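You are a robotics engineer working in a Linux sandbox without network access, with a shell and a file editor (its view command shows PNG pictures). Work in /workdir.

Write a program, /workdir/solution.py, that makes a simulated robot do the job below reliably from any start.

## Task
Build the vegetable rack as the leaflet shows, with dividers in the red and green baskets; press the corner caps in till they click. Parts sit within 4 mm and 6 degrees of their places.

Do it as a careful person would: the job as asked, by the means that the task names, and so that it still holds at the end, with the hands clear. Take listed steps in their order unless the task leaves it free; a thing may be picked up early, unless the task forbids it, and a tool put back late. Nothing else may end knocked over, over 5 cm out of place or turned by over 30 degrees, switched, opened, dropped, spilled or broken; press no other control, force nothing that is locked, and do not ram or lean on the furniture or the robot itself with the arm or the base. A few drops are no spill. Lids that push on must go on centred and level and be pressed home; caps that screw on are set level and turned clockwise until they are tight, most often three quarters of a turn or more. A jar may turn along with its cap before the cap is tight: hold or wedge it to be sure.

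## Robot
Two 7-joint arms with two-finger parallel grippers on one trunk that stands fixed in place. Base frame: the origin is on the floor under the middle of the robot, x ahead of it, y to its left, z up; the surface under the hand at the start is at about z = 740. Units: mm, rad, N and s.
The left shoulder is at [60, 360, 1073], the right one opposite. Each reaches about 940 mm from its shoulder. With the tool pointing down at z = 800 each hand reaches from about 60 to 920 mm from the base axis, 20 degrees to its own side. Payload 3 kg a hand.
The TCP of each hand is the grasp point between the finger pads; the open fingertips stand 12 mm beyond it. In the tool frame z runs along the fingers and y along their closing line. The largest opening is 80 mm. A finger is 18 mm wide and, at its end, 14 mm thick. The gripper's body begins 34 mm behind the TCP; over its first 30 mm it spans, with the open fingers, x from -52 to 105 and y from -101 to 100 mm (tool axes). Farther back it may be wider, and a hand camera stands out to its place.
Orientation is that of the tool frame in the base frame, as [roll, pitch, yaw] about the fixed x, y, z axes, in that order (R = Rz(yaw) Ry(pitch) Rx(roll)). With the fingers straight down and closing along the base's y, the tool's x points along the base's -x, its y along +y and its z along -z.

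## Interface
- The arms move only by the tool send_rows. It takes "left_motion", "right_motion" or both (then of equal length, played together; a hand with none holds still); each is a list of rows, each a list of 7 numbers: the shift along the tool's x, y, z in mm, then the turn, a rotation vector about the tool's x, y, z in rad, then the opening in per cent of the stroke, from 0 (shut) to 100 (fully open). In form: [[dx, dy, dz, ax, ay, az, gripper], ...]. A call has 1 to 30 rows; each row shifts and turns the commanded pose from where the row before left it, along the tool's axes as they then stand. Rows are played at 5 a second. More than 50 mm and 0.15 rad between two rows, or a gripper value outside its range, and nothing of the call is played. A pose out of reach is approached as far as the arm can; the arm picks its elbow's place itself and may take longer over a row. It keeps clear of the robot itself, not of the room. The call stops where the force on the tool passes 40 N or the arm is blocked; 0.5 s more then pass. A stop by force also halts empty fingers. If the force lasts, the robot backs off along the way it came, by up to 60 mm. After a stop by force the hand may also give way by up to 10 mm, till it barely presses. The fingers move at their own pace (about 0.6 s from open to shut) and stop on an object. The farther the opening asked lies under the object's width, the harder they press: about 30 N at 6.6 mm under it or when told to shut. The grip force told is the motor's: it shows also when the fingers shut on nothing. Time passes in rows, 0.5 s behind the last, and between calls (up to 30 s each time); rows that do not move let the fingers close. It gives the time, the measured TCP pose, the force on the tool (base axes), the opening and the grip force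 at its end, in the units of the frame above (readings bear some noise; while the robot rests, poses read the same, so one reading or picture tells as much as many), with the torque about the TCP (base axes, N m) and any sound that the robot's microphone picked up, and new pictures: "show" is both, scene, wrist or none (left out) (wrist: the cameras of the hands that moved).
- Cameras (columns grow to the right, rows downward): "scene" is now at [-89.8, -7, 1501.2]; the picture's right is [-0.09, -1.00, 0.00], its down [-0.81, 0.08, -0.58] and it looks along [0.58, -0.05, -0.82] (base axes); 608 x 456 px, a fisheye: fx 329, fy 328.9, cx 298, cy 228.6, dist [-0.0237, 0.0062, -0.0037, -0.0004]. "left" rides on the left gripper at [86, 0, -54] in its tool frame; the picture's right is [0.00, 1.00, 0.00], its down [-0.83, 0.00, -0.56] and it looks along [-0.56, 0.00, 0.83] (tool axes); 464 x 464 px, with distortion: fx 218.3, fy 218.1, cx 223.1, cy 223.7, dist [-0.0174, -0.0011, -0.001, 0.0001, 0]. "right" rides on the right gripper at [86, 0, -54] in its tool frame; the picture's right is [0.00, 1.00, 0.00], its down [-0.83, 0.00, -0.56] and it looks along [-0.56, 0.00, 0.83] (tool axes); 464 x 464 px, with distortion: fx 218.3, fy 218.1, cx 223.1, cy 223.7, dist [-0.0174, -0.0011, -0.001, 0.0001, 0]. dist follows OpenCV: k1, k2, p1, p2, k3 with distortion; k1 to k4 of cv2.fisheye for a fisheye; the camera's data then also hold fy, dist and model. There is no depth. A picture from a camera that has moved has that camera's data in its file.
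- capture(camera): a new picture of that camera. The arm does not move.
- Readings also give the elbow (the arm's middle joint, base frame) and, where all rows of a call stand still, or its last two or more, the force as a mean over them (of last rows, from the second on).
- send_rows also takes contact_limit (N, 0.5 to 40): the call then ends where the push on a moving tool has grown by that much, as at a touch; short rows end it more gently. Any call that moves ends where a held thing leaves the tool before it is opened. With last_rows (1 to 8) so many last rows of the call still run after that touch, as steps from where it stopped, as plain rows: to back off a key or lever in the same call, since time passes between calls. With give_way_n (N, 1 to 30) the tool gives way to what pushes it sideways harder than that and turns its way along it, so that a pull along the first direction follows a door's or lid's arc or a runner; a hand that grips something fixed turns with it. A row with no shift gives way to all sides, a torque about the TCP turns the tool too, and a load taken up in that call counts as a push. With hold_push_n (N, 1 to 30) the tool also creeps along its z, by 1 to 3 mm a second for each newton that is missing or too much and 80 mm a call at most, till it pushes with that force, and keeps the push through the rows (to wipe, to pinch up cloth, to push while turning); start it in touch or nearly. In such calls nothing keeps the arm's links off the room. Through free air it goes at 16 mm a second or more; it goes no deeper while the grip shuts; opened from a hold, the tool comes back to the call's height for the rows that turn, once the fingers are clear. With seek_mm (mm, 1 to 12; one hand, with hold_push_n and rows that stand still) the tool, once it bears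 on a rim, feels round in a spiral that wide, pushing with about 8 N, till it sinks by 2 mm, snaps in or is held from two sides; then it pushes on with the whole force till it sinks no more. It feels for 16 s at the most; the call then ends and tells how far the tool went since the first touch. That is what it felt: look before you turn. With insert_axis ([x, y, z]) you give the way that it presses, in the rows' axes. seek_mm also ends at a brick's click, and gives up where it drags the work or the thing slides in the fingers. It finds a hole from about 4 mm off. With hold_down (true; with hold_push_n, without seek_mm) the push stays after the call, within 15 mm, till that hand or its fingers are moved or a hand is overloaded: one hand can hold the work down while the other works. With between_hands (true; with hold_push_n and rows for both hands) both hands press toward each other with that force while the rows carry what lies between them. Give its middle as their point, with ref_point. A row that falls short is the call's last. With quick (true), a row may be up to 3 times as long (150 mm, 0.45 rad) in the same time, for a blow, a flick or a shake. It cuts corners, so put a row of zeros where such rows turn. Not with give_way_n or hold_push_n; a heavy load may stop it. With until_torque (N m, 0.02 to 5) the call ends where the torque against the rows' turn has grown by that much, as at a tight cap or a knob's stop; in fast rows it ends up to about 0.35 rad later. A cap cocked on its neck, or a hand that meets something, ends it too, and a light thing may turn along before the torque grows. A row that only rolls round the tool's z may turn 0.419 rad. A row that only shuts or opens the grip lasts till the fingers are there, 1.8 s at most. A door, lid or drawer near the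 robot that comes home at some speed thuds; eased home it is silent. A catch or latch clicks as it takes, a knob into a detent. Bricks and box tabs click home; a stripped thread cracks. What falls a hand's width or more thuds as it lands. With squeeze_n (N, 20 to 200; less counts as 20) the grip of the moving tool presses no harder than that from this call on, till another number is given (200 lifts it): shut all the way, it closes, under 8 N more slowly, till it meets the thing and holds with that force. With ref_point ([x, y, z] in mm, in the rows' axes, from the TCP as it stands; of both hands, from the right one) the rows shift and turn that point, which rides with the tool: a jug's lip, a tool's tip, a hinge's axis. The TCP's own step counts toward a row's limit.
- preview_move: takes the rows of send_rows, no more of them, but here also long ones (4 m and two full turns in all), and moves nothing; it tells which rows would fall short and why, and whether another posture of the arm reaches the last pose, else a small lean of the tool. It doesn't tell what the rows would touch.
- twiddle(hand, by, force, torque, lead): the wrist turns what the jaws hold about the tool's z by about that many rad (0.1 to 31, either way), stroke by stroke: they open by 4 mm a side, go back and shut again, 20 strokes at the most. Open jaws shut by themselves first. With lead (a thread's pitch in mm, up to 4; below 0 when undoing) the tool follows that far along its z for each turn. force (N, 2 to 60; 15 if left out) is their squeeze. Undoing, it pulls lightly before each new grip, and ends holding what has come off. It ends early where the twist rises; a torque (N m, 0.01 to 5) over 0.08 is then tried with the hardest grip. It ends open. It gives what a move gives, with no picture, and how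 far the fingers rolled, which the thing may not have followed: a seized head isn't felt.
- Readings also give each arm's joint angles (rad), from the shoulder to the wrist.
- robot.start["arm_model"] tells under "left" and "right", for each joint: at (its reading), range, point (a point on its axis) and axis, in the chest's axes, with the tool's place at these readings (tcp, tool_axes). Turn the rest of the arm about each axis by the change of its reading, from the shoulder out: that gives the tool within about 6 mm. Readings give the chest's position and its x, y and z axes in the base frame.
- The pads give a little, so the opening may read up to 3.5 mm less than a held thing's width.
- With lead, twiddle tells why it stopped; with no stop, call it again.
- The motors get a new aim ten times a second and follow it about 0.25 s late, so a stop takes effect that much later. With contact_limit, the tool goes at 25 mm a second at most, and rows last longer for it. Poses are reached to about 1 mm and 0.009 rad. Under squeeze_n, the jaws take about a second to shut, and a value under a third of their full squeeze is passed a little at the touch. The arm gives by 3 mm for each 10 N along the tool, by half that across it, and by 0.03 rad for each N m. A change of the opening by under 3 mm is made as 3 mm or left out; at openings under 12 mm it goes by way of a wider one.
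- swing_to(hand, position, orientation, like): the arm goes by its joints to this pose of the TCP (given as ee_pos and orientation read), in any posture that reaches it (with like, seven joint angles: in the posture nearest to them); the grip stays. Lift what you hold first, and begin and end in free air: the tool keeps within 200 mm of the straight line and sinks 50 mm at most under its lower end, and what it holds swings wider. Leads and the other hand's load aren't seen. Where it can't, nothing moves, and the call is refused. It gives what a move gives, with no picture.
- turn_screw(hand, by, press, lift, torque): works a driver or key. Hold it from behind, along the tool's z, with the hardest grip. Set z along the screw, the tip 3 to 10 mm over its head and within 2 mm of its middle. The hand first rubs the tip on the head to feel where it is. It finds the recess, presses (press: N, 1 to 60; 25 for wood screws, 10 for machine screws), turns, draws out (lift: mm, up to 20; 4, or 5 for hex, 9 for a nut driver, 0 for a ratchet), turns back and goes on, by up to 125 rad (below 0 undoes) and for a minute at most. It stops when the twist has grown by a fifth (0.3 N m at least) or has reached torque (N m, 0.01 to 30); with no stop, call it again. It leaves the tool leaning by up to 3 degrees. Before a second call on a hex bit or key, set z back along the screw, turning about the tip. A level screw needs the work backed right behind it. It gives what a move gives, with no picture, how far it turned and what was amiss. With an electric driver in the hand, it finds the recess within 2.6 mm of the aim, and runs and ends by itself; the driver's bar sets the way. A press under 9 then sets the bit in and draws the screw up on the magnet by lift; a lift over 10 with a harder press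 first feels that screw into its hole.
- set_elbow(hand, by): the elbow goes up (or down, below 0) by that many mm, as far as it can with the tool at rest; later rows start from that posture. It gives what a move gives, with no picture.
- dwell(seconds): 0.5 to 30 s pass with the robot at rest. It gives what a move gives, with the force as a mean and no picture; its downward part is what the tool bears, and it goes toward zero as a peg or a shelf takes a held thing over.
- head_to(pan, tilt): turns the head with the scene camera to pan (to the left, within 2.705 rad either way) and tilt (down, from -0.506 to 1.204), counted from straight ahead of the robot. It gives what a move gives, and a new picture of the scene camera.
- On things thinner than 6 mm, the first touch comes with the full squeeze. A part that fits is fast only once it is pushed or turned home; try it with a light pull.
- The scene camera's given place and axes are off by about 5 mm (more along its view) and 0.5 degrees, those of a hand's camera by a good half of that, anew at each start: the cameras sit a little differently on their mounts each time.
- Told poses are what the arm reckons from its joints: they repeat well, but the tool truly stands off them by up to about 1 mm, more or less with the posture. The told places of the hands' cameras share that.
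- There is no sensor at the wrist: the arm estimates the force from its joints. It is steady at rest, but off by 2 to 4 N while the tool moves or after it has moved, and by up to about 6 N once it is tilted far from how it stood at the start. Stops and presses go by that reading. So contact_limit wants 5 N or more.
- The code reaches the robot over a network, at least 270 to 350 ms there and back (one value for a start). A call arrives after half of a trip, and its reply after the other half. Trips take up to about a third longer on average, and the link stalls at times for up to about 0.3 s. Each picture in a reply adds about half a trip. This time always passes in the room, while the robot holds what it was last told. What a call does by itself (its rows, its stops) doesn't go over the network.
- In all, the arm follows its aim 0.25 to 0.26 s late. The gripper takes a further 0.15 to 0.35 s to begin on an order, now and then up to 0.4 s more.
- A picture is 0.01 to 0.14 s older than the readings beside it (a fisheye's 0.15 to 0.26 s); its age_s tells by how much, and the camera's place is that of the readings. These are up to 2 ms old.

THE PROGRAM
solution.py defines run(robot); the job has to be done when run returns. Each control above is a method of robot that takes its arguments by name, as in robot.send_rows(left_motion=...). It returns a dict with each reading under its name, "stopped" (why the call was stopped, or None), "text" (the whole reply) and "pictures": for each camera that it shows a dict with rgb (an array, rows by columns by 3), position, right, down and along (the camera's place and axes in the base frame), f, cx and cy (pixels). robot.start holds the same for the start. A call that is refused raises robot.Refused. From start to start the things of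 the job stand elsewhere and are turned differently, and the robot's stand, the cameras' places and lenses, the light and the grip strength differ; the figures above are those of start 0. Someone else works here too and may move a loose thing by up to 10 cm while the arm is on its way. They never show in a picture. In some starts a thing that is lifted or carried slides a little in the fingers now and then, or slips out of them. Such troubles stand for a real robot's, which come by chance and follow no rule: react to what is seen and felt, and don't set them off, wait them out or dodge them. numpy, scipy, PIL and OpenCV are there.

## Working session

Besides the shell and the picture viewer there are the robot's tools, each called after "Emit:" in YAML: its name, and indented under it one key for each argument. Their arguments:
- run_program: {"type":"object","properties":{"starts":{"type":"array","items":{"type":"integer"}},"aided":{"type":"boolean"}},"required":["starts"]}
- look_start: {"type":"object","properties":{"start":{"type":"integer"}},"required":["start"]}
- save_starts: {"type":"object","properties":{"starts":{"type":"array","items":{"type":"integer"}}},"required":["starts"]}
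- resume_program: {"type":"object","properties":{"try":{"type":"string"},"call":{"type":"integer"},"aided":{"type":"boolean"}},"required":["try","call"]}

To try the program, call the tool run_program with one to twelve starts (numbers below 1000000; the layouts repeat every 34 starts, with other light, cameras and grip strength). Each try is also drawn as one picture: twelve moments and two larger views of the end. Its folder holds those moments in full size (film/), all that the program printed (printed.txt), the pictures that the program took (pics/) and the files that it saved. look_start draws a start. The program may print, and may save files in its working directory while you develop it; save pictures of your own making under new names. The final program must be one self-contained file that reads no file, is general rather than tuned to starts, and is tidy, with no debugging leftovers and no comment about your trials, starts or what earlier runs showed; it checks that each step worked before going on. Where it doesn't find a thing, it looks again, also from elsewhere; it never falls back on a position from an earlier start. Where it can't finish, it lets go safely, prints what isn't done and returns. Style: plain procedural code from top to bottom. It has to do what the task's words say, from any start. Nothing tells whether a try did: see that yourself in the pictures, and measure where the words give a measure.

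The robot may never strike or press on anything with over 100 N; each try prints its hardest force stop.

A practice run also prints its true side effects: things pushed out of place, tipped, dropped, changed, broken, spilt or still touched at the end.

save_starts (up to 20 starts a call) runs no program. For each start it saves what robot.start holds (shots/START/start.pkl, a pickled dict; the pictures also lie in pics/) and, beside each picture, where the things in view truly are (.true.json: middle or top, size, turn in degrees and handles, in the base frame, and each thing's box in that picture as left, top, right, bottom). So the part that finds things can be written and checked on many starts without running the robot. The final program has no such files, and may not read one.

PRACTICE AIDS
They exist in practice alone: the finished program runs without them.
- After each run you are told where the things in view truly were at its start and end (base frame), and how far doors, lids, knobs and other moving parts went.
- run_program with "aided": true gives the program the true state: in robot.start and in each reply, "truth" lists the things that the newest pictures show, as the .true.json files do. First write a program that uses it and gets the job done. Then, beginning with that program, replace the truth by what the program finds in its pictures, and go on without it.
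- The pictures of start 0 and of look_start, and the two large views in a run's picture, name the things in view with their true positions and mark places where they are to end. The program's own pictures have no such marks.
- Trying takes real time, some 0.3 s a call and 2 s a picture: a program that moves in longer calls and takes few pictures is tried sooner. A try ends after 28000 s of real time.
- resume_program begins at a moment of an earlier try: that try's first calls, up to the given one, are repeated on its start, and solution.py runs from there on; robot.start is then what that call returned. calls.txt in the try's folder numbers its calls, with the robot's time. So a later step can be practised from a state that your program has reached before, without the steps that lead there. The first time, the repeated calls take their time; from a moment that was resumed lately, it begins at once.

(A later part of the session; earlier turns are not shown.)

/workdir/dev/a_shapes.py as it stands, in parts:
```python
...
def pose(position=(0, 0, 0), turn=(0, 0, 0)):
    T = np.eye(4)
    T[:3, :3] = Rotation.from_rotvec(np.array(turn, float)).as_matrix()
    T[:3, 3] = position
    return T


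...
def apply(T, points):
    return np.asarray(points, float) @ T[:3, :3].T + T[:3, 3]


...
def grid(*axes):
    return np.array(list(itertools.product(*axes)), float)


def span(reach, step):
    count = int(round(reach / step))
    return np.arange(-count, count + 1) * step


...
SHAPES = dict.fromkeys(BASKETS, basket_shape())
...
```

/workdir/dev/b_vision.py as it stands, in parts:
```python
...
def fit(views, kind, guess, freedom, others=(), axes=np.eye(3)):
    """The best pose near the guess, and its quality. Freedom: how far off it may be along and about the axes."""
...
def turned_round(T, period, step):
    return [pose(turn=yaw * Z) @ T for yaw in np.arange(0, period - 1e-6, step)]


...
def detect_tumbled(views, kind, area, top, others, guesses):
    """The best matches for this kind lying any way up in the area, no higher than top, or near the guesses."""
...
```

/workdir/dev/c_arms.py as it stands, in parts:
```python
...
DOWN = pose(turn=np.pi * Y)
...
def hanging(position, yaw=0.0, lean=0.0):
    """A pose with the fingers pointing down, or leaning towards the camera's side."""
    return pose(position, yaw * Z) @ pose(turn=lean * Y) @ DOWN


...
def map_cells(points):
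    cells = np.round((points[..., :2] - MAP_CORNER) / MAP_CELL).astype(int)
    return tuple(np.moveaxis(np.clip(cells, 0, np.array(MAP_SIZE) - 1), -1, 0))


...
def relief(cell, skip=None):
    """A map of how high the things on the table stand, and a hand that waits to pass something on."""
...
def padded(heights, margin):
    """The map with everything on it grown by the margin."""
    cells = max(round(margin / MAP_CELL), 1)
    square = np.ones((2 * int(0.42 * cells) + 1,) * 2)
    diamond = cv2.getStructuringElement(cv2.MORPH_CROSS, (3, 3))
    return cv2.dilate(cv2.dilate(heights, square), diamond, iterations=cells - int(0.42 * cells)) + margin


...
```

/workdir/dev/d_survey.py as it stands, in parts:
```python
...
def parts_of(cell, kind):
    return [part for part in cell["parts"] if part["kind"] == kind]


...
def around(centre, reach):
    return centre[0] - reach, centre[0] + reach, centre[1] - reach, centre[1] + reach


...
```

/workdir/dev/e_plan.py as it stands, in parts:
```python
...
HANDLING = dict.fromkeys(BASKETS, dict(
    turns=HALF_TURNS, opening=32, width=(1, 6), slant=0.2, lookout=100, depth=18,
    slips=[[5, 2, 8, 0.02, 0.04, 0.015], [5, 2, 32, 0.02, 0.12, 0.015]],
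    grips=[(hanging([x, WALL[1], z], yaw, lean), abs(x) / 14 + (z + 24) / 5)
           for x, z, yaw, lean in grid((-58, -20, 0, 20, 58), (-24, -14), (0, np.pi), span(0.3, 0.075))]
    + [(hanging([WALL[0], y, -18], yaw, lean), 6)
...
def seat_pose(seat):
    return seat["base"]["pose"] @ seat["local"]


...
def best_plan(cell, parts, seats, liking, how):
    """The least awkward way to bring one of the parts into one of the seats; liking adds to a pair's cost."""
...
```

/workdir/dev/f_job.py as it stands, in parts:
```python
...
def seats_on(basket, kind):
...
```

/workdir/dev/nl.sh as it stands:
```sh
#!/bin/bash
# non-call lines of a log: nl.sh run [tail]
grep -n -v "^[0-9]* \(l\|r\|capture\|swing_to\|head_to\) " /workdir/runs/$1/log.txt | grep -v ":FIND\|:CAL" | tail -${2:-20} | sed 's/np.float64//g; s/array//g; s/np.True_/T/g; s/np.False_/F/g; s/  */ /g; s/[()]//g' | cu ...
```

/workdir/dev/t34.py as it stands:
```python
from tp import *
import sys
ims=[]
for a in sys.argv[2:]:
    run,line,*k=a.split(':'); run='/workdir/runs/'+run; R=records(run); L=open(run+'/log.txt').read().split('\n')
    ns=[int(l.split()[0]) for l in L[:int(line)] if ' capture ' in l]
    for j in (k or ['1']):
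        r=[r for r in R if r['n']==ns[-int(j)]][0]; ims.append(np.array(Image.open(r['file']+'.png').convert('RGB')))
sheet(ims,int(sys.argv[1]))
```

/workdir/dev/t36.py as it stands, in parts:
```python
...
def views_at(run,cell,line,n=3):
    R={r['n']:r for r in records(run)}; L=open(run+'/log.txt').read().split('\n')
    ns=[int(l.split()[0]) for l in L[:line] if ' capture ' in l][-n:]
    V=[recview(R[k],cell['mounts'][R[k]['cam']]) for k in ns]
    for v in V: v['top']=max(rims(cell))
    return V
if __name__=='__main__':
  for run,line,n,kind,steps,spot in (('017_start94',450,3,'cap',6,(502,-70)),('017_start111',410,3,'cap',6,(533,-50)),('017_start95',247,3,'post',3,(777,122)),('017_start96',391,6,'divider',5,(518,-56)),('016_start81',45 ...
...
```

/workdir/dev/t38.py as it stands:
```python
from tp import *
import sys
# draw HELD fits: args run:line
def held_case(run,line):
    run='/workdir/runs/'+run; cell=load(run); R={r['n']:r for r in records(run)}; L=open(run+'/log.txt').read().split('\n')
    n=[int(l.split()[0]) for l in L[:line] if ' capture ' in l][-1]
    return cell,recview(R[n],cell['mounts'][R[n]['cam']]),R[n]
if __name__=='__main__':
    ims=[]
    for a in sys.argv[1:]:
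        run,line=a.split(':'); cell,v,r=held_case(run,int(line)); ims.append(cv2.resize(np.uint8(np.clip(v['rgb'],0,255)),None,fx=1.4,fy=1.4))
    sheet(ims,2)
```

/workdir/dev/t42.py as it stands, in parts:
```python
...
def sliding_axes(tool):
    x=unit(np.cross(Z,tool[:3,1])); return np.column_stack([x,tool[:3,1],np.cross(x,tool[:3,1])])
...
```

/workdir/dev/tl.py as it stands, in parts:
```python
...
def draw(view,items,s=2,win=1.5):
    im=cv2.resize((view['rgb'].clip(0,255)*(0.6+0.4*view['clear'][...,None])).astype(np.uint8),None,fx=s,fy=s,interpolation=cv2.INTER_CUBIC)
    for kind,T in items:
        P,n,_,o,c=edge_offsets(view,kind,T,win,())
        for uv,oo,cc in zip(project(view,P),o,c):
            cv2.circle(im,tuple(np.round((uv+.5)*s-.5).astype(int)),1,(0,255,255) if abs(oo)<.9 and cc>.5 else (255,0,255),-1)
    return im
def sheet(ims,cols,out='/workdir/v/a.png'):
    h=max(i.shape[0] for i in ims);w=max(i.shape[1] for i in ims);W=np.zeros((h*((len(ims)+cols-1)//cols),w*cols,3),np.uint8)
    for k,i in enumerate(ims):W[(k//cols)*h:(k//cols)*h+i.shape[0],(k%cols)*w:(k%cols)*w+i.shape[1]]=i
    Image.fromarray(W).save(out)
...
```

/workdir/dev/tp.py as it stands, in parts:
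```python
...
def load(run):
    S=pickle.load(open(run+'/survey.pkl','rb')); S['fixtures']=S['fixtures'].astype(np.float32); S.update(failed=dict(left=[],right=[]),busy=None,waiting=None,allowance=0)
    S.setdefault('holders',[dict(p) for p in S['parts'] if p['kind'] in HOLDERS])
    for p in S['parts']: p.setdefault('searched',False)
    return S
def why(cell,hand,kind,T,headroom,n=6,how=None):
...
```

Emit:
run_program:
  starts: [128,129,130,131,136,137]
  aided: true

```text
start 128: the program ran to its end; ended at 764 s after 242 calls; force stops 0; side effects: none; picture: runs/020_start128/film.png
truly, at the start (base frame, mm): yellow rack basket middle [514.0, 208.0, 777.0], turned -100.0 degrees; green rack basket middle [556.0, -357.0, 777.0], turned 146.0 degrees; rack post middle [385.0, 70.0, 800.0], turned -90.0 degrees; rack post middle [385.0, 135.0, 800.0], turned -90.0 degrees; rack post middle [315.0, 70.0, 800.0], turned -90.0 degrees; rack post middle [315.0, 135.0, 800.0], turned -90.0 degrees; rack post middle [385.0, -230.0, 800.0], turned -90.0 degrees; rack post middle [385.0, -295.0, 800.0], turned -90.0 degrees; rack post middle [315.0, -230.0, 800.0], turned -90.0 degrees; rack post middle [315.0, -295.0, 800.0], turned -90.0 degrees; basket divider middle [350.0, -5.0, 780.0], turned -90.0 degrees; basket divider middle [350.0, -55.0, 780.0], turned -90.0 degrees; basket divider middle [350.0, -105.0, 780.0], turned -90.0 degrees; basket divider middle [350.0, -155.0, 780.0], turned -90.0 degrees; corner cap middle [250.0, 185.0, 753.0], turned 58.0 degrees; corner cap middle [281.0, 29.0, 765.0], turned -88.0 degrees
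truly, at the end (base frame, mm): yellow rack basket middle [521.0, -80.0, 895.0], turned -90.0 degrees; green rack basket middle [556.0, -357.0, 777.0], turned 146.0 degrees; rack post middle [463.0, 23.0, 840.0], turned -90.0 degrees; rack post middle [579.0, 22.0, 950.0], turned -90.0 degrees; rack post middle [463.0, 23.0, 950.0], turned -90.0 degrees; rack post middle [340.0, -241.0, 768.0], turned -58.0 degrees; rack post middle [463.0, -183.0, 840.0], turned -64.0 degrees; rack post middle [579.0, 23.0, 840.0], turned 0.0 degrees; rack post middle [362.0, -270.0, 763.0], turned 94.0 degrees; basket divider middle [350.0, -5.0, 780.0], turned -90.0 degrees; basket divider middle [522.0, -43.0, 792.0], turned -90.0 degrees; basket divider middle [520.0, -116.0, 792.0], turned -90.0 degrees; basket divider middle [350.0, -155.0, 780.0], turned -90.0 degrees; corner cap middle [250.0, 185.0, 753.0], turned 58.0 degrees; corner cap middle [281.0, 29.0, 765.0], turned -88.0 degrees; corner cap middle [366.0, -451.0, 765.0], turned -120.0 degrees
Trying again, as own drop.
Trying again, as the right arm stopped: stopped in row 15 (right hand): the held thing left the tool; the commanded pose is now the measured one.
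Trying again, as own drop.
Stopped, as no grip gets a post to its place. Not done: posts on the yellow basket, green basket on the yellow basket, dividers on the green basket, caps on the green basket.

start 129: the program ran to its end; ended at 838 s after 326 calls; force stops 0; side effects: none; picture: runs/020_start129/film.png
truly, at the start (base frame, mm): yellow rack basket middle [727.0, 338.0, 777.0], turned -107.0 degrees; green rack basket middle [739.0, -234.0, 777.0], turned -99.0 degrees; rack post middle [585.0, 170.0, 800.0], turned -90.0 degrees; rack post middle [585.0, 235.0, 800.0], turned -90.0 degrees; rack post middle [515.0, 170.0, 800.0], turned -90.0 degrees; rack post middle [515.0, 235.0, 800.0], turned -90.0 degrees; rack post middle [585.0, -130.0, 800.0], turned -90.0 degrees; rack post middle [585.0, -195.0, 800.0], turned -90.0 degrees; rack post middle [515.0, -130.0, 800.0], turned -90.0 degrees; rack post middle [515.0, -195.0, 800.0], turned -90.0 degrees; basket divider middle [550.0, 95.0, 780.0], turned -90.0 degrees; basket divider middle [550.0, 45.0, 780.0], turned -90.0 degrees; basket divider middle [550.0, -5.0, 780.0], turned -90.0 degrees; basket divider middle [550.0, -55.0, 780.0], turned -90.0 degrees; corner cap middle [538.0, 304.0, 765.0], turned -124.0 degrees; corner cap middle [530.0, 128.0, 765.0], turned -103.0 degrees
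truly, at the end (base frame, mm): yellow rack basket middle [721.0, 19.0, 895.0], turned -90.0 degrees; green rack basket middle [721.0, 19.0, 1005.0], turned -90.0 degrees; rack post middle [662.0, 122.0, 840.0], turned -83.0 degrees; rack post middle [778.0, 123.0, 840.0], turned -89.0 degrees; rack post middle [662.0, 122.0, 950.0], turned -90.0 degrees; rack post middle [778.0, 122.0, 950.0], turned -89.0 degrees; rack post middle [663.0, -84.0, 840.0], turned -90.0 degrees; rack post middle [663.0, -84.0, 950.0], turned -90.0 degrees; basket divider middle [720.0, 55.0, 1012.0], turned -90.0 degrees; basket divider middle [721.0, 55.0, 792.0], turned -90.0 degrees; basket divider middle [721.0, -17.0, 792.0], turned -90.0 degrees; basket divider middle [722.0, -17.0, 1012.0], turned -90.0 degrees; corner cap middle [779.0, 122.0, 1032.0], turned -124.0 degrees; corner cap middle [663.0, 122.0, 1032.0], turned 18.0 degrees; corner cap middle [780.0, -84.0, 1032.0], turned 177.0 degrees; corner cap middle [664.0, -84.0, 1032.0], turned 88.0 degrees
Trying again, as own drop.
Trying again, as own drop.
The rack is built; 4 clicks were heard.

start 130: the program ran to its end; ended at 525 s after 193 calls; force stops 0; side effects: vrack post7 on the floor; picture: runs/020_start130/film.png
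truly, at the start (base frame, mm): yellow rack basket middle [520.0, 195.0, 777.0], turned -90.0 degrees; green rack basket middle [561.0, -428.0, 777.0], turned 12.0 degrees; rack post middle [385.0, 70.0, 800.0], turned -90.0 degrees; rack post middle [385.0, 135.0, 800.0], turned -90.0 degrees; rack post middle [315.0, 70.0, 800.0], turned -90.0 degrees; rack post middle [315.0, 135.0, 800.0], turned -90.0 degrees; rack post middle [385.0, -230.0, 800.0], turned -90.0 degrees; rack post middle [385.0, -295.0, 800.0], turned -90.0 degrees; rack post middle [315.0, -230.0, 800.0], turned -90.0 degrees; rack post middle [315.0, -295.0, 800.0], turned -90.0 degrees; basket divider middle [350.0, -5.0, 780.0], turned -90.0 degrees; basket divider middle [350.0, -55.0, 780.0], turned -90.0 degrees; basket divider middle [350.0, -105.0, 780.0], turned -90.0 degrees; basket divider middle [350.0, -155.0, 780.0], turned -90.0 degrees; corner cap middle [253.0, 272.0, 753.0], turned 121.0 degrees; corner cap middle [335.0, 251.0, 765.0], turned -23.0 degrees
truly, at the end (base frame, mm): yellow rack basket middle [520.0, 195.0, 777.0], turned -90.0 degrees; green rack basket middle [561.0, -428.0, 777.0], turned 12.0 degrees; rack post middle [385.0, 70.0, 800.0], turned -90.0 degrees; rack post middle [385.0, 135.0, 800.0], turned -90.0 degrees; rack post middle [315.0, 70.0, 800.0], turned -90.0 degrees; rack post middle [315.0, 135.0, 800.0], turned -90.0 degrees; rack post middle [339.0, -212.0, 763.0], turned -137.0 degrees; rack post middle [462.0, 24.0, 840.0], turned -75.0 degrees; rack post middle [578.0, 24.0, 840.0], turned 15.0 degrees; basket divider middle [350.0, -5.0, 780.0], turned -90.0 degrees; basket divider middle [520.0, -43.0, 792.0], turned -90.0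 degrees; basket divider middle [520.0, -115.0, 792.0], turned -90.0 degrees; basket divider middle [350.0, -155.0, 780.0], turned -90.0 degrees; corner cap middle [253.0, 272.0, 753.0], turned 121.0 degrees; corner cap middle [335.0, 251.0, 765.0], turned -23.0 degrees; corner cap middle [257.0, -211.0, 753.0], turned -135.0 degrees
Trying again, as own drop.
Trying again, as own drop.
Stopped, as a post can't be found. Not done: posts on the red basket, yellow basket on the red basket, posts on the yellow basket, green basket on the yellow basket, dividers on the green basket, caps on the green basket.

start 131: the program ran to its end; ended at 683 s after 215 calls; force stops 0; side effects: none; picture: runs/020_start131/film.png
truly, at the start (base frame, mm): yellow rack basket middle [620.0, 195.0, 777.0], turned -90.0 degrees; green rack basket middle [672.0, -338.0, 777.0], turned 30.0 degrees; rack post middle [485.0, 70.0, 800.0], turned -90.0 degrees; rack post middle [485.0, 135.0, 800.0], turned -90.0 degrees; rack post middle [415.0, 70.0, 800.0], turned -90.0 degrees; rack post middle [415.0, 135.0, 800.0], turned -90.0 degrees; rack post middle [485.0, -230.0, 800.0], turned -90.0 degrees; rack post middle [485.0, -295.0, 800.0], turned -90.0 degrees; rack post middle [415.0, -230.0, 800.0], turned -90.0 degrees; rack post middle [415.0, -295.0, 800.0], turned -90.0 degrees; basket divider middle [450.0, -5.0, 780.0], turned -90.0 degrees; basket divider middle [450.0, -55.0, 780.0], turned -90.0 degrees; basket divider middle [450.0, -105.0, 780.0], turned -90.0 degrees; basket divider middle [450.0, -155.0, 780.0], turned -90.0 degrees; corner cap middle [466.0, 28.0, 765.0], turned 37.0 degrees; corner cap middle [475.0, 193.0, 765.0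], turned -151.0 degrees
truly, at the end (base frame, mm): yellow rack basket middle [621.0, -79.0, 895.0], turned -90.0 degrees; green rack basket middle [672.0, -338.0, 777.0], turned 30.0 degrees; rack post middle [520.0, 18.0, 763.0], turned -150.0 degrees; rack post middle [563.0, -182.0, 840.0], turned -120.0 degrees; rack post middle [679.0, -182.0, 840.0], turned -121.0 degrees; rack post middle [679.0, 24.0, 840.0], turned -75.0 degrees; rack post middle [563.0, 24.0, 840.0], turned -76.0 degrees; rack post middle [564.0, -182.0, 950.0], turned -75.0 degrees; rack post middle [679.0, -182.0, 950.0], turned -90.0 degrees; rack post middle [680.0, 24.0, 950.0], turned -60.0 degrees; basket divider middle [450.0, -5.0, 780.0], turned -90.0 degrees; basket divider middle [620.0, -43.0, 792.0], turned -90.0 degrees; basket divider middle [621.0, -115.0, 792.0], turned -90.0 degrees; basket divider middle [450.0, -155.0, 780.0], turned -90.0 degrees; corner cap middle [466.0, 28.0, 765.0], turned 37.0 degrees; corner cap middle [475.0, 193.0, 765.0], turned -151.0 degrees
Trying again, as own drop.
Trying again, as own drop.
Stopped, as no grip gets a post to its place. Not done: posts on the yellow basket, green basket on the yellow basket, dividers on the green basket, caps on the green basket.

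start 136: the program ran to its end; ended at 1097 s after 446 calls; force stops 0; side effects: none; picture: runs/020_start136/film.png
truly, at the start (base frame, mm): yellow rack basket middle [520.0, 195.0, 777.0], turned -90.0 degrees; green rack basket middle [558.0, -379.0, 777.0], turned -152.0 degrees; rack post middle [385.0, 70.0, 800.0], turned -90.0 degrees; rack post middle [385.0, 135.0, 800.0], turned -90.0 degrees; rack post middle [315.0, 70.0, 800.0], turned -90.0 degrees; rack post middle [315.0, 135.0, 800.0], turned -90.0 degrees; rack post middle [385.0, -230.0, 800.0], turned -90.0 degrees; rack post middle [385.0, -295.0, 800.0], turned -90.0 degrees; rack post middle [315.0, -230.0, 800.0], turned -90.0 degrees; rack post middle [315.0, -295.0, 800.0], turned -90.0 degrees; basket divider middle [350.0, -5.0, 780.0], turned -90.0 degrees; basket divider middle [350.0, -55.0, 780.0], turned -90.0 degrees; basket divider middle [350.0, -105.0, 780.0], turned -90.0 degrees; basket divider middle [350.0, -155.0, 780.0], turned -90.0 degrees; corner cap middle [384.0, 305.0, 765.0], turned 124.0 degrees; corner cap middle [276.0, 280.0, 765.0], turned -112.0 degrees
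truly, at the end (base frame, mm): yellow rack basket middle [522.0, -78.0, 895.0], turned -89.0 degrees; green rack basket middle [522.0, -78.0, 1005.0], turned -89.0 degrees; rack post middle [462.0, 24.0, 840.0], turned -89.0 degrees; rack post middle [462.0, 24.0, 950.0], turned -74.0 degrees; rack post middle [466.0, -182.0, 840.0], turned -89.0 degrees; rack post middle [466.0, -182.0, 950.0], turned -74.0 degrees; basket divider middle [521.0, -41.0, 1012.0], turned -89.0 degrees; basket divider middle [522.0, -41.0, 792.0], turned -89.0 degrees; basket divider middle [523.0, -113.0, 792.0], turned -89.0 degrees; basket divider middle [522.0, -114.0, 1012.0], turned -89.0 degrees; corner cap middle [582.0, -180.0, 1032.0], turned 126.0 degrees; corner cap middle [462.0, 24.0, 1032.0], turned -141.0 degrees; corner cap middle [466.0, -182.0, 1032.0], turned -85.0 degrees; corner cap middle [578.0, 26.0, 1032.0], turned 37.0 degrees; chai holder middle [380.0, 740.0, 749.0], turned -90.0 degrees; enamel tumbler middle [545.0, 635.0, 778.0], turned -90.0 degrees
Trying again, as own drop.
Trying again, as own drop.
Trying again, as the post won't go in.
Trying again, as the post needs a new grip.
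Trying again, as the cap wasn't seen where it had been.
The rack is built; 4 clicks were heard.

start 137: the program ran to its end; ended at 854 s after 344 calls; force stops 0; side effects: none; picture: runs/020_start137/film.png
truly, at the start (base frame, mm): yellow rack basket middle [620.0, 295.0, 777.0], turned -90.0 degrees; green rack basket middle [691.0, -297.0, 777.0], turned -145.0 degrees; rack post middle [485.0, 170.0, 800.0], turned -90.0 degrees; rack post middle [485.0, 235.0, 800.0], turned -90.0 degrees; rack post middle [415.0, 170.0, 800.0], turned -90.0 degrees; rack post middle [415.0, 235.0, 800.0], turned -90.0 degrees; rack post middle [485.0, -130.0, 800.0], turned -90.0 degrees; rack post middle [485.0, -195.0, 800.0], turned -90.0 degrees; rack post middle [415.0, -130.0, 800.0], turned -90.0 degrees; rack post middle [415.0, -195.0, 800.0], turned -90.0 degrees; basket divider middle [450.0, 95.0, 780.0], turned -90.0 degrees; basket divider middle [450.0, 45.0, 780.0], turned -90.0 degrees; basket divider middle [450.0, -5.0, 780.0], turned -90.0 degrees; basket divider middle [450.0, -55.0, 780.0], turned -90.0 degrees; corner cap middle [352.0, 235.0, 753.0], turned 114.0 degrees; corner cap middle [485.0, 374.0, 765.0], turned 70.0 degrees
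truly, at the end (base frame, mm): yellow rack basket middle [621.0, 19.0, 895.0], turned -90.0 degrees; green rack basket middle [622.0, 19.0, 1005.0], turned -90.0 degrees; rack post middle [563.0, 122.0, 840.0], turned -90.0 degrees; rack post middle [679.0, 122.0, 840.0], turned -90.0 degrees; rack post middle [564.0, 122.0, 950.0], turned -56.0 degrees; rack post middle [679.0, 122.0, 950.0], turned -90.0 degrees; rack post middle [563.0, -84.0, 840.0], turned -90.0 degrees; rack post middle [564.0, -84.0, 950.0], turned -105.0 degrees; basket divider middle [622.0, 55.0, 1012.0], turned -90.0 degrees; basket divider middle [621.0, 55.0, 792.0], turned -90.0 degrees; basket divider middle [621.0, -17.0, 792.0], turned -90.0 degrees; basket divider middle [622.0, -17.0, 1012.0], turned -90.0 degrees; corner cap middle [680.0, 122.0, 1032.0], turned 99.0 degrees; corner cap middle [564.0, 122.0, 1032.0], turned -36.0 degrees; corner cap middle [680.0, -84.0, 1032.0], turned -26.0 degrees; corner cap middle [564.0, -84.0, 1032.0], turned -166.0 degrees
Trying again, as own drop.
Trying again, as own drop.
Trying again, as own drop.
The rack is built; 4 clicks were heard.
```

```bash
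cd /workdir/dev; for s in 128 129 130 131 136 137; do echo == $s; ./nl.sh 020_start$s 900 170 | grep "own drop\|NOTE found\|sweep\|HITCH\|PLAN post [a-z]* [-0-9.]* \[[^]]* 7[67][0-9]" | grep -v "HITCH own" | cut -c1-170; done
```

```text
== 128
101:NOTE own drop post 0 5 [ 442.3 -196. 923.3]
127:NOTE found post 0.87 [ 343.99 -248.01 768.27] -0.2 | err [-0.01 -1.01 0.27] tilt 79/101
159:HITCH the right arm stopped: stopped in row 15 right hand: the held thing left the tool; the commanded pose is now the measured one
184:NOTE found post 0.83 [462.42 22.9 839.9 ] 1.0 | err [ 0.42 -0.1 -0.1 ] tilt 0/0
214:NOTE own drop post 4 5 [ 379.9 -211.7 923.1]
242:NOTE found post 0.87 [ 361.77 -271.2 763.14] 0.0 | err [-0.23 -1.2 0.14] tilt 90/90
== 129
102:NOTE own drop post 0 3 [604.4 158.9 923.2]
121:NOTE found post 0.83 [585.31 169.88 799.96] 1.0 | err [ 0.31 -0.12 -0.04] tilt 0/0
250:NOTE own drop post 7 3 [ 541.6 -183.4 922.3]
272:NOTE found post 0.81 [ 516.41 -194. 799.79] 1.0 | err [ 0.41 0. -0.21] tilt 0/0
== 130
101:NOTE own drop post 0 3 [ 404.3 -217.9 923.1]
120:NOTE found post 0.74 [ 382.36 -223.07 801.26] -0.98 | err [0.36 0.93 1.26] tilt 10/10
128:NOTE own drop post 1 5 [ 402.5 -210.2 923.1]
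154:NOTE found post 0.86 [ 339.11 -210.53 763.3 ] -0.0 | err [0.11 1.47 0.3 ] tilt 90/90
202:NOTE own drop post 4 4 [ 374.7 -272.6 922.3]
== 131
101:NOTE own drop post 0 4 [532.9 29.1 923.4]
121:NOTE found post 0.84 [519.59 19.1 763.19] 0.0 | err [-0.41 1.1 0.19] tilt 90/90
191:NOTE own drop post 4 4 [ 513. -181.5 922.7]
217:NOTE found post 0.82 [ 485. -229.77 799.75] 1.0 | err [ 0. 0.23 -0.25] tilt 0/0
== 136
122:NOTE own drop post 1 3 [ 412.6 -281.9 922.3]
141:NOTE found post 0.75 [ 383.75 -294.02 799.95] 1.0 | err [-1.25 -0.02 -0.05] tilt 0/0
149:NOTE own drop post 2 4 [ 440.6 -267.7 922.1]
175:NOTE found post 0.87 [ 341.43 -311.73 768.44] -0.19 | err [-0.57 0.27 0.44] tilt 79/101
176:PLAN post right 41.6 [ 341.43 -311.73 768.44] [ 576.26 -181.27 840. ] [-3.32 -0.13 0.46 -0.18 -0.16 0.88] [ -4.07 2.35 -21.73]
243:HITCH the post won't go in
267:NOTE found post 0.86 [ 332.92 -314.13 767.7 ] -0.17 | err [-1.08 0.87 -0.3 ] tilt 80/100
270:NOTE sweep right -38.2 [-0.26 -0.97 0. ] [ 354.72 -252.94 783.16] [-0.42 0.11 -0.9 ]
296:NOTE found post 0.89 [ 332.24 -334.72 762.94] 0.0 | err [-0.76 0.28 -0.06] tilt 90/90
297:PLAN post right 23.0 [ 332.24 -334.72 762.94] [ 580.25 -179.13 840. ] [-0.12 -0.06 0.52 -2.31 0.78 0.71] [-5.2 0. 20.99]
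493:HITCH the cap wasn't seen where it had been
518:NOTE found cap 0.77 [353.36 213.87 767.07] -1.0 | err [-0.64 -0.13 0.57] tilt 0/180
== 137
187:NOTE own drop post 4 3 [436.2 162.5 922.6]
206:NOTE found post 0.77 [415.31 170.18 799.94] 1.0 | err [ 0.31 0.18 -0.06] tilt 0/0
214:NOTE own drop post 5 3 [437.1 163.5 923.1]
233:NOTE found post 0.75 [415.13 170.36 799.93] 1.0 | err [ 0.13 0.36 -0.07] tilt 0/0
241:NOTE own drop post 6 3 [435.6 162.9 923.5]
260:NOTE found post 0.78 [415.4 170.41 800.1 ] 1.0 | err [0.4 0.41 0.1 ] tilt 0/0
```

```bash
cd /workdir/dev; python3 t34.py 3 020_start128:242:2 020_start131:121:2 020_start130:154:2 020_start136:175:2 020_start136:267:2 020_start136:296:2; ./nl.sh 020_start136 900 200 | awk -F: '$1>175 && $1<320' | grep -v "RACK\|search"
```

```text
176:PLAN post right 41.6 [ 341.43 -311.73 768.44] [ 576.26 -181.27 840. ] [-3.32 -0.13 0.46 -0.18 -0.16 0.88] [ -4.07 2.35 -21.73]
179:PRE post 0.87 [ 0.9 0.33 -0.13] | err [0.33 0.6 0.32] tilt 79/101
184:HELD post 0.77 [ 8.19 -0.17 -1.44] [-0. 0.07 -0. ] | err [-3.29 -1.45 8.63] tilt 4/177
188:HELD post 0.76 [ 0.39 -0.29 0.59] [-0. -0.01 -0. ] | err [-3.35 -2.28 8.53] tilt 0/179
192:DOWN post 0, 0 True 26.1
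195:HELD post 0.8 [-0.22 0.25 -0.31] [ 0. -0. 0.] | err [-3.84 -2.21 7.46] tilt 0/179
199:DOWN post 0, 0 True 26.1
202:HELD post 0.78 [ 0.19 -0.67 0.29] [-0. 0. -0.] | err [-3.8 -1.7 7.45] tilt 0/179
206:DOWN post 0, 1.2 True 26.0
209:HELD post 0.78 [-0.32 0.52 -0.51] [0. 0. 0.] | err [-3.25 -2.91 8.41] tilt 0/179
213:DOWN post 0, -1.2 True 26.5
216:HELD post 0.79 [0.2 0.06 0.23] [ 0. -0. 0.] | err [-3.99 -2.62 8.55] tilt 0/179
220:DOWN post 1.5, 0 True 26.4
223:HELD post 0.75 [-0.16 0.03 -0.21] [0. 0. 0.] | err [-3.9 -2.55 8.06] tilt 0/179
227:DOWN post -1.5, 0 True 20.5
230:HELD post 0.85 [0.19 0.07 0.21] [-0. -0. -0.] | err [-3.07 -1.87 7.94] tilt 0/179
234:DOWN post 0, 2.4 True 21.2
237:HELD post 0.73 [-0.14 0.05 -0.22] [0. 0. 0.] | err [-3.8 -2.13 7.69] tilt 0/180
241:DOWN post 0, -2.4 True 26.5
243:HITCH the post won't go in
246:HELD post 0.53 [-0.05 -0.04 -0.01] [-0. 0. 0.] | err [ 7.52 3.18 -1.52] tilt 79/101
249:DOWN post 0, 0 True -2.8
259:NOTE rack 0.68 [-1.16 -0.34 -0.17] 
267:NOTE found post 0.86 [ 332.92 -314.13 767.7 ] -0.17 | err [-1.08 0.87 -0.3 ] tilt 80/100
268:PLAN post left inf [ 332.92 -314.13 767.7 ] [ 580.24 -179.09 840. ] [-1.32 0.9 -0.65 -1.54 -0.9 -0.03] [ 0. 0. 19.]
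269:PLAN post left inf [ 332.92 -314.13 767.7 ] [ 384.36 -229.22 800.2 ] [-1.32 0.9 -0.65 1.07 0.79 -0.43] [ 0. 0. 19.]
270:NOTE sweep right -38.2 [-0.26 -0.97 0. ] [ 354.72 -252.94 783.16] [-0.42 0.11 -0.9 ]
281:NOTE rack 0.66 [-0.03 -0.06 -0.25] 
296:NOTE found post 0.89 [ 332.24 -334.72 762.94] 0.0 | err [-0.76 0.28 -0.06] tilt 90/90
297:PLAN post right 23.0 [ 332.24 -334.72 762.94] [ 580.25 -179.13 840. ] [-0.12 -0.06 0.52 -2.31 0.78 0.71] [-5.2 0. 20.99]
300:PRE post 0.9 [ 0.05 -0.26 0.07] | err [-0.71 0.01 0.01] tilt 90/90
305:HELD post 0.8 [ 0.43 -0.52 -0.09] [-0. -0. 0.] | err [-0.13 0.22 0.5 ] tilt 0/180
309:DOWN post 0, 0 True 0.3
313:HOME post 0.79 [-0.07 -0.01 -0.16] [ 0. 0. -0.] | err [-0.04 1.05 -0.16] tilt 0/180
314:PLAN post right 5.1 [384.83 71.13 800.11] [460.96 24.8 840. ] [-0.38 0. -0. -0.56 0. -0. ] [ 0. 0. 19.]
317:PRE post 0.73 [-0.77 -0.75 -0.03] | err [-0.94 0.38 0.08] tilt 0/0
```

View /workdir/v/a.png

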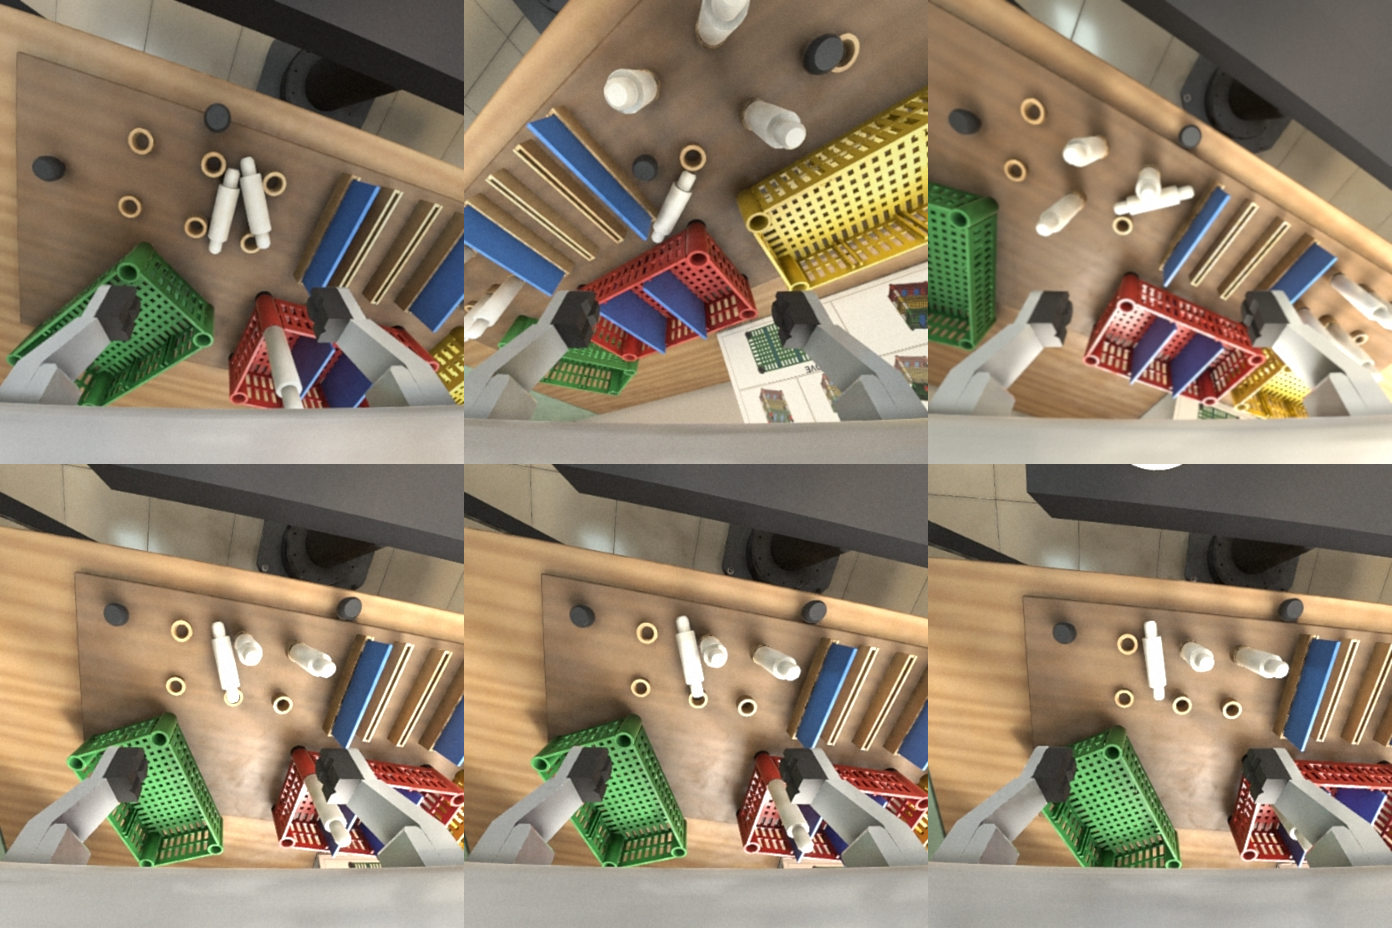

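```bash
cd /workdir/dev; cat > t48.py <<'E'
from t36 import *
C=[]
for run,line,spot in (('020_start128',127,(344,-248,768)),('020_start128',242,(362,-271,763)),('020_start130',154,(339,-210,763)),('020_start131',121,(520,19,763)),('020_start136',175,(341,-312,768)),('020_start136',267,(333,-314,768)),('019_start168',127,(401,-117,763))):
    run='/workdir/runs/'+run; cell=load(run); V=views_at(run,cell,line); cell['parts']=[p for p in cell['parts'] if p['kind']!='post']
    M=detect_tumbled(V,'post',around(spot,12),800,cell['parts'],())
    T=max([m for m in M if np.linalg.norm(m[0][:3,3]-spot)<6],key=quality_of)[0]; C.append((run,T)); print(run[-8:],T[:3,3],T[:3,2])
pickle.dump(C,open('/tmp/lying.pkl','wb'))
E
python3 t48.py; cat > t49.py <<'E'
from t36 import *
for run,T in pickle.load(open('/tmp/lying.pkl','rb')):
    cell=load(run); red=parts_of(cell,'red')[0]
    ds=sorted(parts_of(cell,'divider'),key=lambda p:abs(p['pose'][1,3]-red['pose'][1,3]))
    for d,s in zip(ds,seats_on(red,'divider')): d['pose']=seat_pose(s); d['fitted']=True
    P=dict(kind='post',pose=T,fitted=False); cell['parts']=[p for p in cell['parts'] if p['kind']!='post']+[P]
    print(run[-8:],T[:3,3]-red['pose'][:3,3],T[:3,2],best_plan(cell,[P],seats_on(red,'post'),no_liking,HANDLING['post'])['cost'])
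    why(cell,'right' if T[1,3]<0 else 'left','post',T,55,2)
E
python3 t49.py
```

```text
start128 [ 343.97 -248.    768.34] [0.92 0.35 0.19]
start128 [ 361.72 -271.12  763.3 ] [-1.   -0.07 -0.  ]
start130 [ 339.09 -210.64  763.91] [ 0.68 -0.74  0.  ]
start131 [519.54  19.13 763.36] [ 0.49 -0.87 -0.  ]
start136 [ 341.45 -311.72  768.47] [-0.91 -0.37 -0.19]
start136 [ 332.92 -314.12  767.68] [-0.91 -0.38 -0.17]
start168 [ 400.88 -116.68  763.99] [-0.97 -0.26  0.  ]
start128 [-176.18 -167.09  -41.66] [0.92 0.35 0.19] 40.286826485233306
right True turn 8 grip 27 roll 0.02 lean [-0.03  0.03] strain/floor/fing/hand/arm [ -18.8  -11.7  -27.4  -10.5 -153. ]
right True turn 20 grip 38 roll -3.12 lean [-0.03  0.03] strain/floor/fing/hand/arm [ -18.8  -11.7  -27.4  -10.3 -153. ]
start128 [-158.43 -190.21  -46.7 ] [-1.   -0.07 -0.  ] 36.72338799014726
right True turn 38 grip 50 roll 0.22 lean [-0.1   0.09] strain/floor/fing/hand/arm [ -25.3   -0.1    9.8  -27.4 -149. ]
right True turn 26 grip 57 roll -2.92 lean [-0.1   0.09] strain/floor/fing/hand/arm [ -25.3   -0.1    9.8  -27.4 -149. ]
start130 [-179.57 -131.33  -46.09] [ 0.68 -0.74  0.  ] inf
right True turn 22 grip 27 roll 1.25 lean [ 0.24 -0.02] strain/floor/fing/hand/arm [ -13.2    0.5   12.8   -8.  -149.8]
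right True turn 10 grip 38 roll -1.89 lean [ 0.24 -0.02] strain/floor/fing/hand/arm [ -13.2    0.5   12.8   -8.  -149.8]
start131 [-100.6    98.25  -46.64] [ 0.49 -0.87 -0.  ] inf
left True turn 27 grip 47 roll -0.41 lean [-0.22 -0.3 ] strain/floor/fing/hand/arm [-201.9    1.2    9.6   12.8 -115.4]
left True turn 27 grip 39 roll -0.43 lean [-0.1  -0.03] strain/floor/fing/hand/arm [-239.1   -1.    19.3    6.4 -149.2]
start136 [-177.5  -232.71  -41.53] [-0.91 -0.37 -0.19] 17.718130250024412
right True turn 29 grip 27 roll -0.23 lean [0.08 0.04] strain/floor/fing/hand/arm [  -2.5   -9.9 -762.6  -27.5 -154.5]
right True turn 41 grip 38 roll -3.37 lean [0.08 0.04] strain/floor/fing/hand/arm [  -2.5   -9.9 -762.6  -27.5 -154.5]
start136 [-186.03 -235.11  -42.32] [-0.91 -0.38 -0.17] 18.165942462894474
right True turn 32 grip 38 roll -3.39 lean [0.16 0.09] strain/floor/fing/hand/arm [  -5.5   -5.5   -1.5  -29.1 -155.3]
right True turn 44 grip 27 roll -0.25 lean [0.16 0.09] strain/floor/fing/hand/arm [  -5.5   -5.5   -1.5  -29.1 -155.3]
start168 [-168.12 -185.47  -46.01] [-0.97 -0.26  0.  ] 39.28035140880096
right True turn 3 grip 50 roll -2.78 lean [ 0.09 -0.11] strain/floor/fing/hand/arm [ -89.4    0.3  -25.   -27.6 -142.2]
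right True turn 15 grip 57 roll 0.36 lean [ 0.09 -0.11] strain/floor/fing/hand/arm [ -89.4    0.3  -25.   -27.6 -142.2]
```

```bash
cd /workdir/dev; cat > t50.py <<'E'
from t36 import *
def prep(run):
    cell=load(run); red=parts_of(cell,'red')[0]
    ds=sorted(parts_of(cell,'divider'),key=lambda p:abs(p['pose'][1,3]-red['pose'][1,3]))
    for d,s in zip(ds,seats_on(red,'divider')): d['pose']=seat_pose(s); d['fitted']=True
    cell['homes']=[p['pose'] for p in parts_of(cell,'post')]
    cell['parts']=[p for p in cell['parts'] if p['kind']!='post']; return cell,red
def sample_cases():
    C=list(pickle.load(open('/tmp/lying.pkl','rb'))); rng=np.random.default_rng(5)
    for run in ('019_start168','019_start117','020_start131','019_start133'):
        run='/workdir/runs/'+run; cell,red=prep(run); h=padded(relief(cell),0)
        for _ in range(10):
            H=cell['homes'][rng.integers(8)]
            while True:
                T=pose([*(H[:2,3]+rng.normal(size=2)*35+[10,0]),763],rng.uniform(0,np.pi)*Z)@pose(turn=np.pi/2*Y)
                if h[map_cells(apply(T,SHAPES['post']['cloud']))].max()<755: break
            C.append((run,T))
    return C
base=HANDLING['post']
def G(zs,offs,step=0.15): return [(hanging(z*Z,0,lean)@pose(-o*Z),9-min(z,18)/4.5+(o-6)) for z,o,lean in grid(zs,offs,span(1.5,step)) if abs(lean)>1-min(z,18)/36]
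fine=turned_round(np.eye(4),2*np.pi,np.pi/24); fine=fine+[DOWN@s for s in fine]
V=dict(now=base, o32=dict(base,opening=32), o29=dict(base,opening=29),
  pin=dict(base,opening=29,grips=G((24,18,9,0),(6,))+G((40,),(6,))),
  deep=dict(base,opening=29,grips=G((24,18,9,0),(6,9))+G((40,),(6,9))),
  slant=dict(base,opening=29,slant=.3,turns=fine,grips=G((24,18,9,0),(6,9),.3)+G((40,),(6,9),.3)))
if __name__=='__main__':
  for run,T in sample_cases()[int(sys.argv[1])::2]:
    cell,red=prep(run); P=dict(kind='post',pose=T,fitted=False); cell['parts'].append(P)
    print(run[-3:],(T[:2,3]-red['pose'][:2,3]).round(),T[:2,2].round(1),*[f"{k} {best_plan(cell,[P],seats_on(red,'post'),no_liking,how)['cost']:.0f}" for k,how in V.items()],flush=True)
E
(timeout 570 python3 t50.py 0 > o1.txt 2>&1 & timeout 570 python3 t50.py 1 > o2.txt 2>&1; wait); cat o1.txt o2.txt | awk '/inf/'; for k in now o32 o29 pin deep slant; do echo $k $(cat o1.txt o2.txt | grep -c "$k inf"); done; cat o1.txt o2.txt | wc -l
```

```text
128 [-176. -167.] [0.9 0.3] now 40 o32 43 o29 inf pin 29 deep 29 slant 28
130 [-180. -131.] [ 0.7 -0.7] now inf o32 inf o29 inf pin inf deep inf slant inf
136 [-177. -233.] [-0.9 -0.4] now 18 o32 20 o29 inf pin 34 deep 25 slant 25
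168 [-222.  177.] [-1.  0.] now 22 o32 25 o29 inf pin 34 deep 26 slant 26
168 [-170. -149.] [-0.  1.] now inf o32 inf o29 inf pin 26 deep 26 slant 30
168 [ -99. -188.] [0.3 1. ] now inf o32 inf o29 inf pin inf deep 55 slant 55
168 [-173. -227.] [0.3 0.9] now inf o32 inf o29 inf pin 26 deep 26 slant 25
117 [-216.  115.] [-0.9  0.3] now inf o32 inf o29 inf pin inf deep 26 slant 26
117 [ -69. -177.] [1.  0.1] now inf o32 45 o29 inf pin inf deep 32 slant inf
117 [-159. -118.] [-1.  0.] now inf o32 inf o29 inf pin inf deep inf slant inf
131 [-158.  185.] [1.  0.1] now 34 o32 36 o29 inf pin inf deep 52 slant 35
131 [ -89. -132.] [-0.5  0.9] now inf o32 inf o29 inf pin 25 deep 25 slant 25
131 [-98. 115.] [0.9 0.5] now inf o32 inf o29 inf pin inf deep inf slant inf
133 [-165.  181.] [1. 0.] now 48 o32 48 o29 inf pin inf deep 38 slant 33
133 [ -63. -142.] [-0.9  0.3] now inf o32 inf o29 inf pin inf deep inf slant inf
133 [-102. -134.] [-0.5  0.8] now inf o32 inf o29 inf pin inf deep inf slant inf
128 [-158. -190.] [-1.  -0.1] now 37 o32 39 o29 inf pin inf deep inf slant inf
131 [-101.   98.] [ 0.5 -0.9] now inf o32 inf o29 inf pin inf deep inf slant inf
136 [-186. -235.] [-0.9 -0.4] now 18 o32 20 o29 inf pin 22 deep 22 slant 22
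168 [ -85. -210.] [0.3 1. ] now inf o32 54 o29 54 pin 54 deep 54 slant 36
168 [-134. -249.] [1.  0.1] now inf o32 inf o29 inf pin 24 deep 24 slant 25
168 [-204. -116.] [-0.9  0.5] now inf o32 inf o29 inf pin inf deep inf slant inf
168 [-102.  245.] [0.1 1. ] now inf o32 inf o29 inf pin inf deep inf slant inf
117 [-238.  236.] [0.5 0.8] now inf o32 inf o29 25 pin 22 deep 22 slant 24
117 [-138. -247.] [1.  0.1] now 30 o32 30 o29 inf pin 26 deep 26 slant 27
117 [-254.  -82.] [-0.2  1. ] now inf o32 inf o29 inf pin 24 deep 24 slant 24
117 [-135. -120.] [0.9 0.3] now inf o32 inf o29 inf pin 44 deep 44 slant 35
131 [-234.  137.] [-0.1  1. ] now 28 o32 30 o29 inf pin 26 deep 25 slant 26
131 [-102. -147.] [0.1 1. ] now inf o32 inf o29 inf pin 52 deep 35 slant 28
131 [-162. -108.] [1. 0.] now inf o32 inf o29 inf pin inf deep inf slant inf
131 [-244.  141.] [-0.1  1. ] now 27 o32 27 o29 inf pin 33 deep 26 slant 26
133 [ -93. -118.] [0.3 1. ] now inf o32 inf o29 inf pin inf deep 59 slant 32
133 [-216. -113.] [1.  0.1] now inf o32 inf o29 inf pin 23 deep 23 slant 25
now 23
o32 21
o29 31
pin 16
deep 10
slant 11
47
```

```bash
cd /workdir/dev; cat > t51.py <<'E'
from t38 import *
from t42 import sliding_axes
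cell,v,r=held_case('020_start136',184)
t=min([t for t in r['truth'] if 'post' in t['name']],key=lambda t:np.linalg.norm(t['centre']-v['tool'][:3,3])); print(t, v['tool'].round(2))
E=pose(t['centre']); ims=[draw(v,[('post',E)],s=1.4)]
for s in HANDLING['post']['slips'][::2]:
    T,q=fit([v],'post',E,s,(),sliding_axes(v['tool'])); print(q,T[:3,3]-t['centre'],T[:3,2]); ims.append(draw(v,[('post',T)],s=1.4))
sheet([i[200:,100:550] for i in ims],3)
E
python3 t51.py
```

```text
{'name': 'rack post', 'centre': [576.0, -182.0, 904.0], 'size': [22.0, 22.0, 96.0], 'yaw': 133.0, 'tilt': 177, 'foot_top_z': [855.0, 953.0]} [[  -0.54   -0.5    -0.68  580.1 ]
 [  -0.32    0.87   -0.39 -179.1 ]
 [   0.78    0.01   -0.63  927.1 ]
 [   0.      0.      0.      1.  ]]
0.5931512029783378 [-0.6  -0.2   0.06] [-0.01 -0.    1.  ]
0.7392259889134032 [ 0.34  1.53 -5.48] [0.01 0.   1.  ]
```

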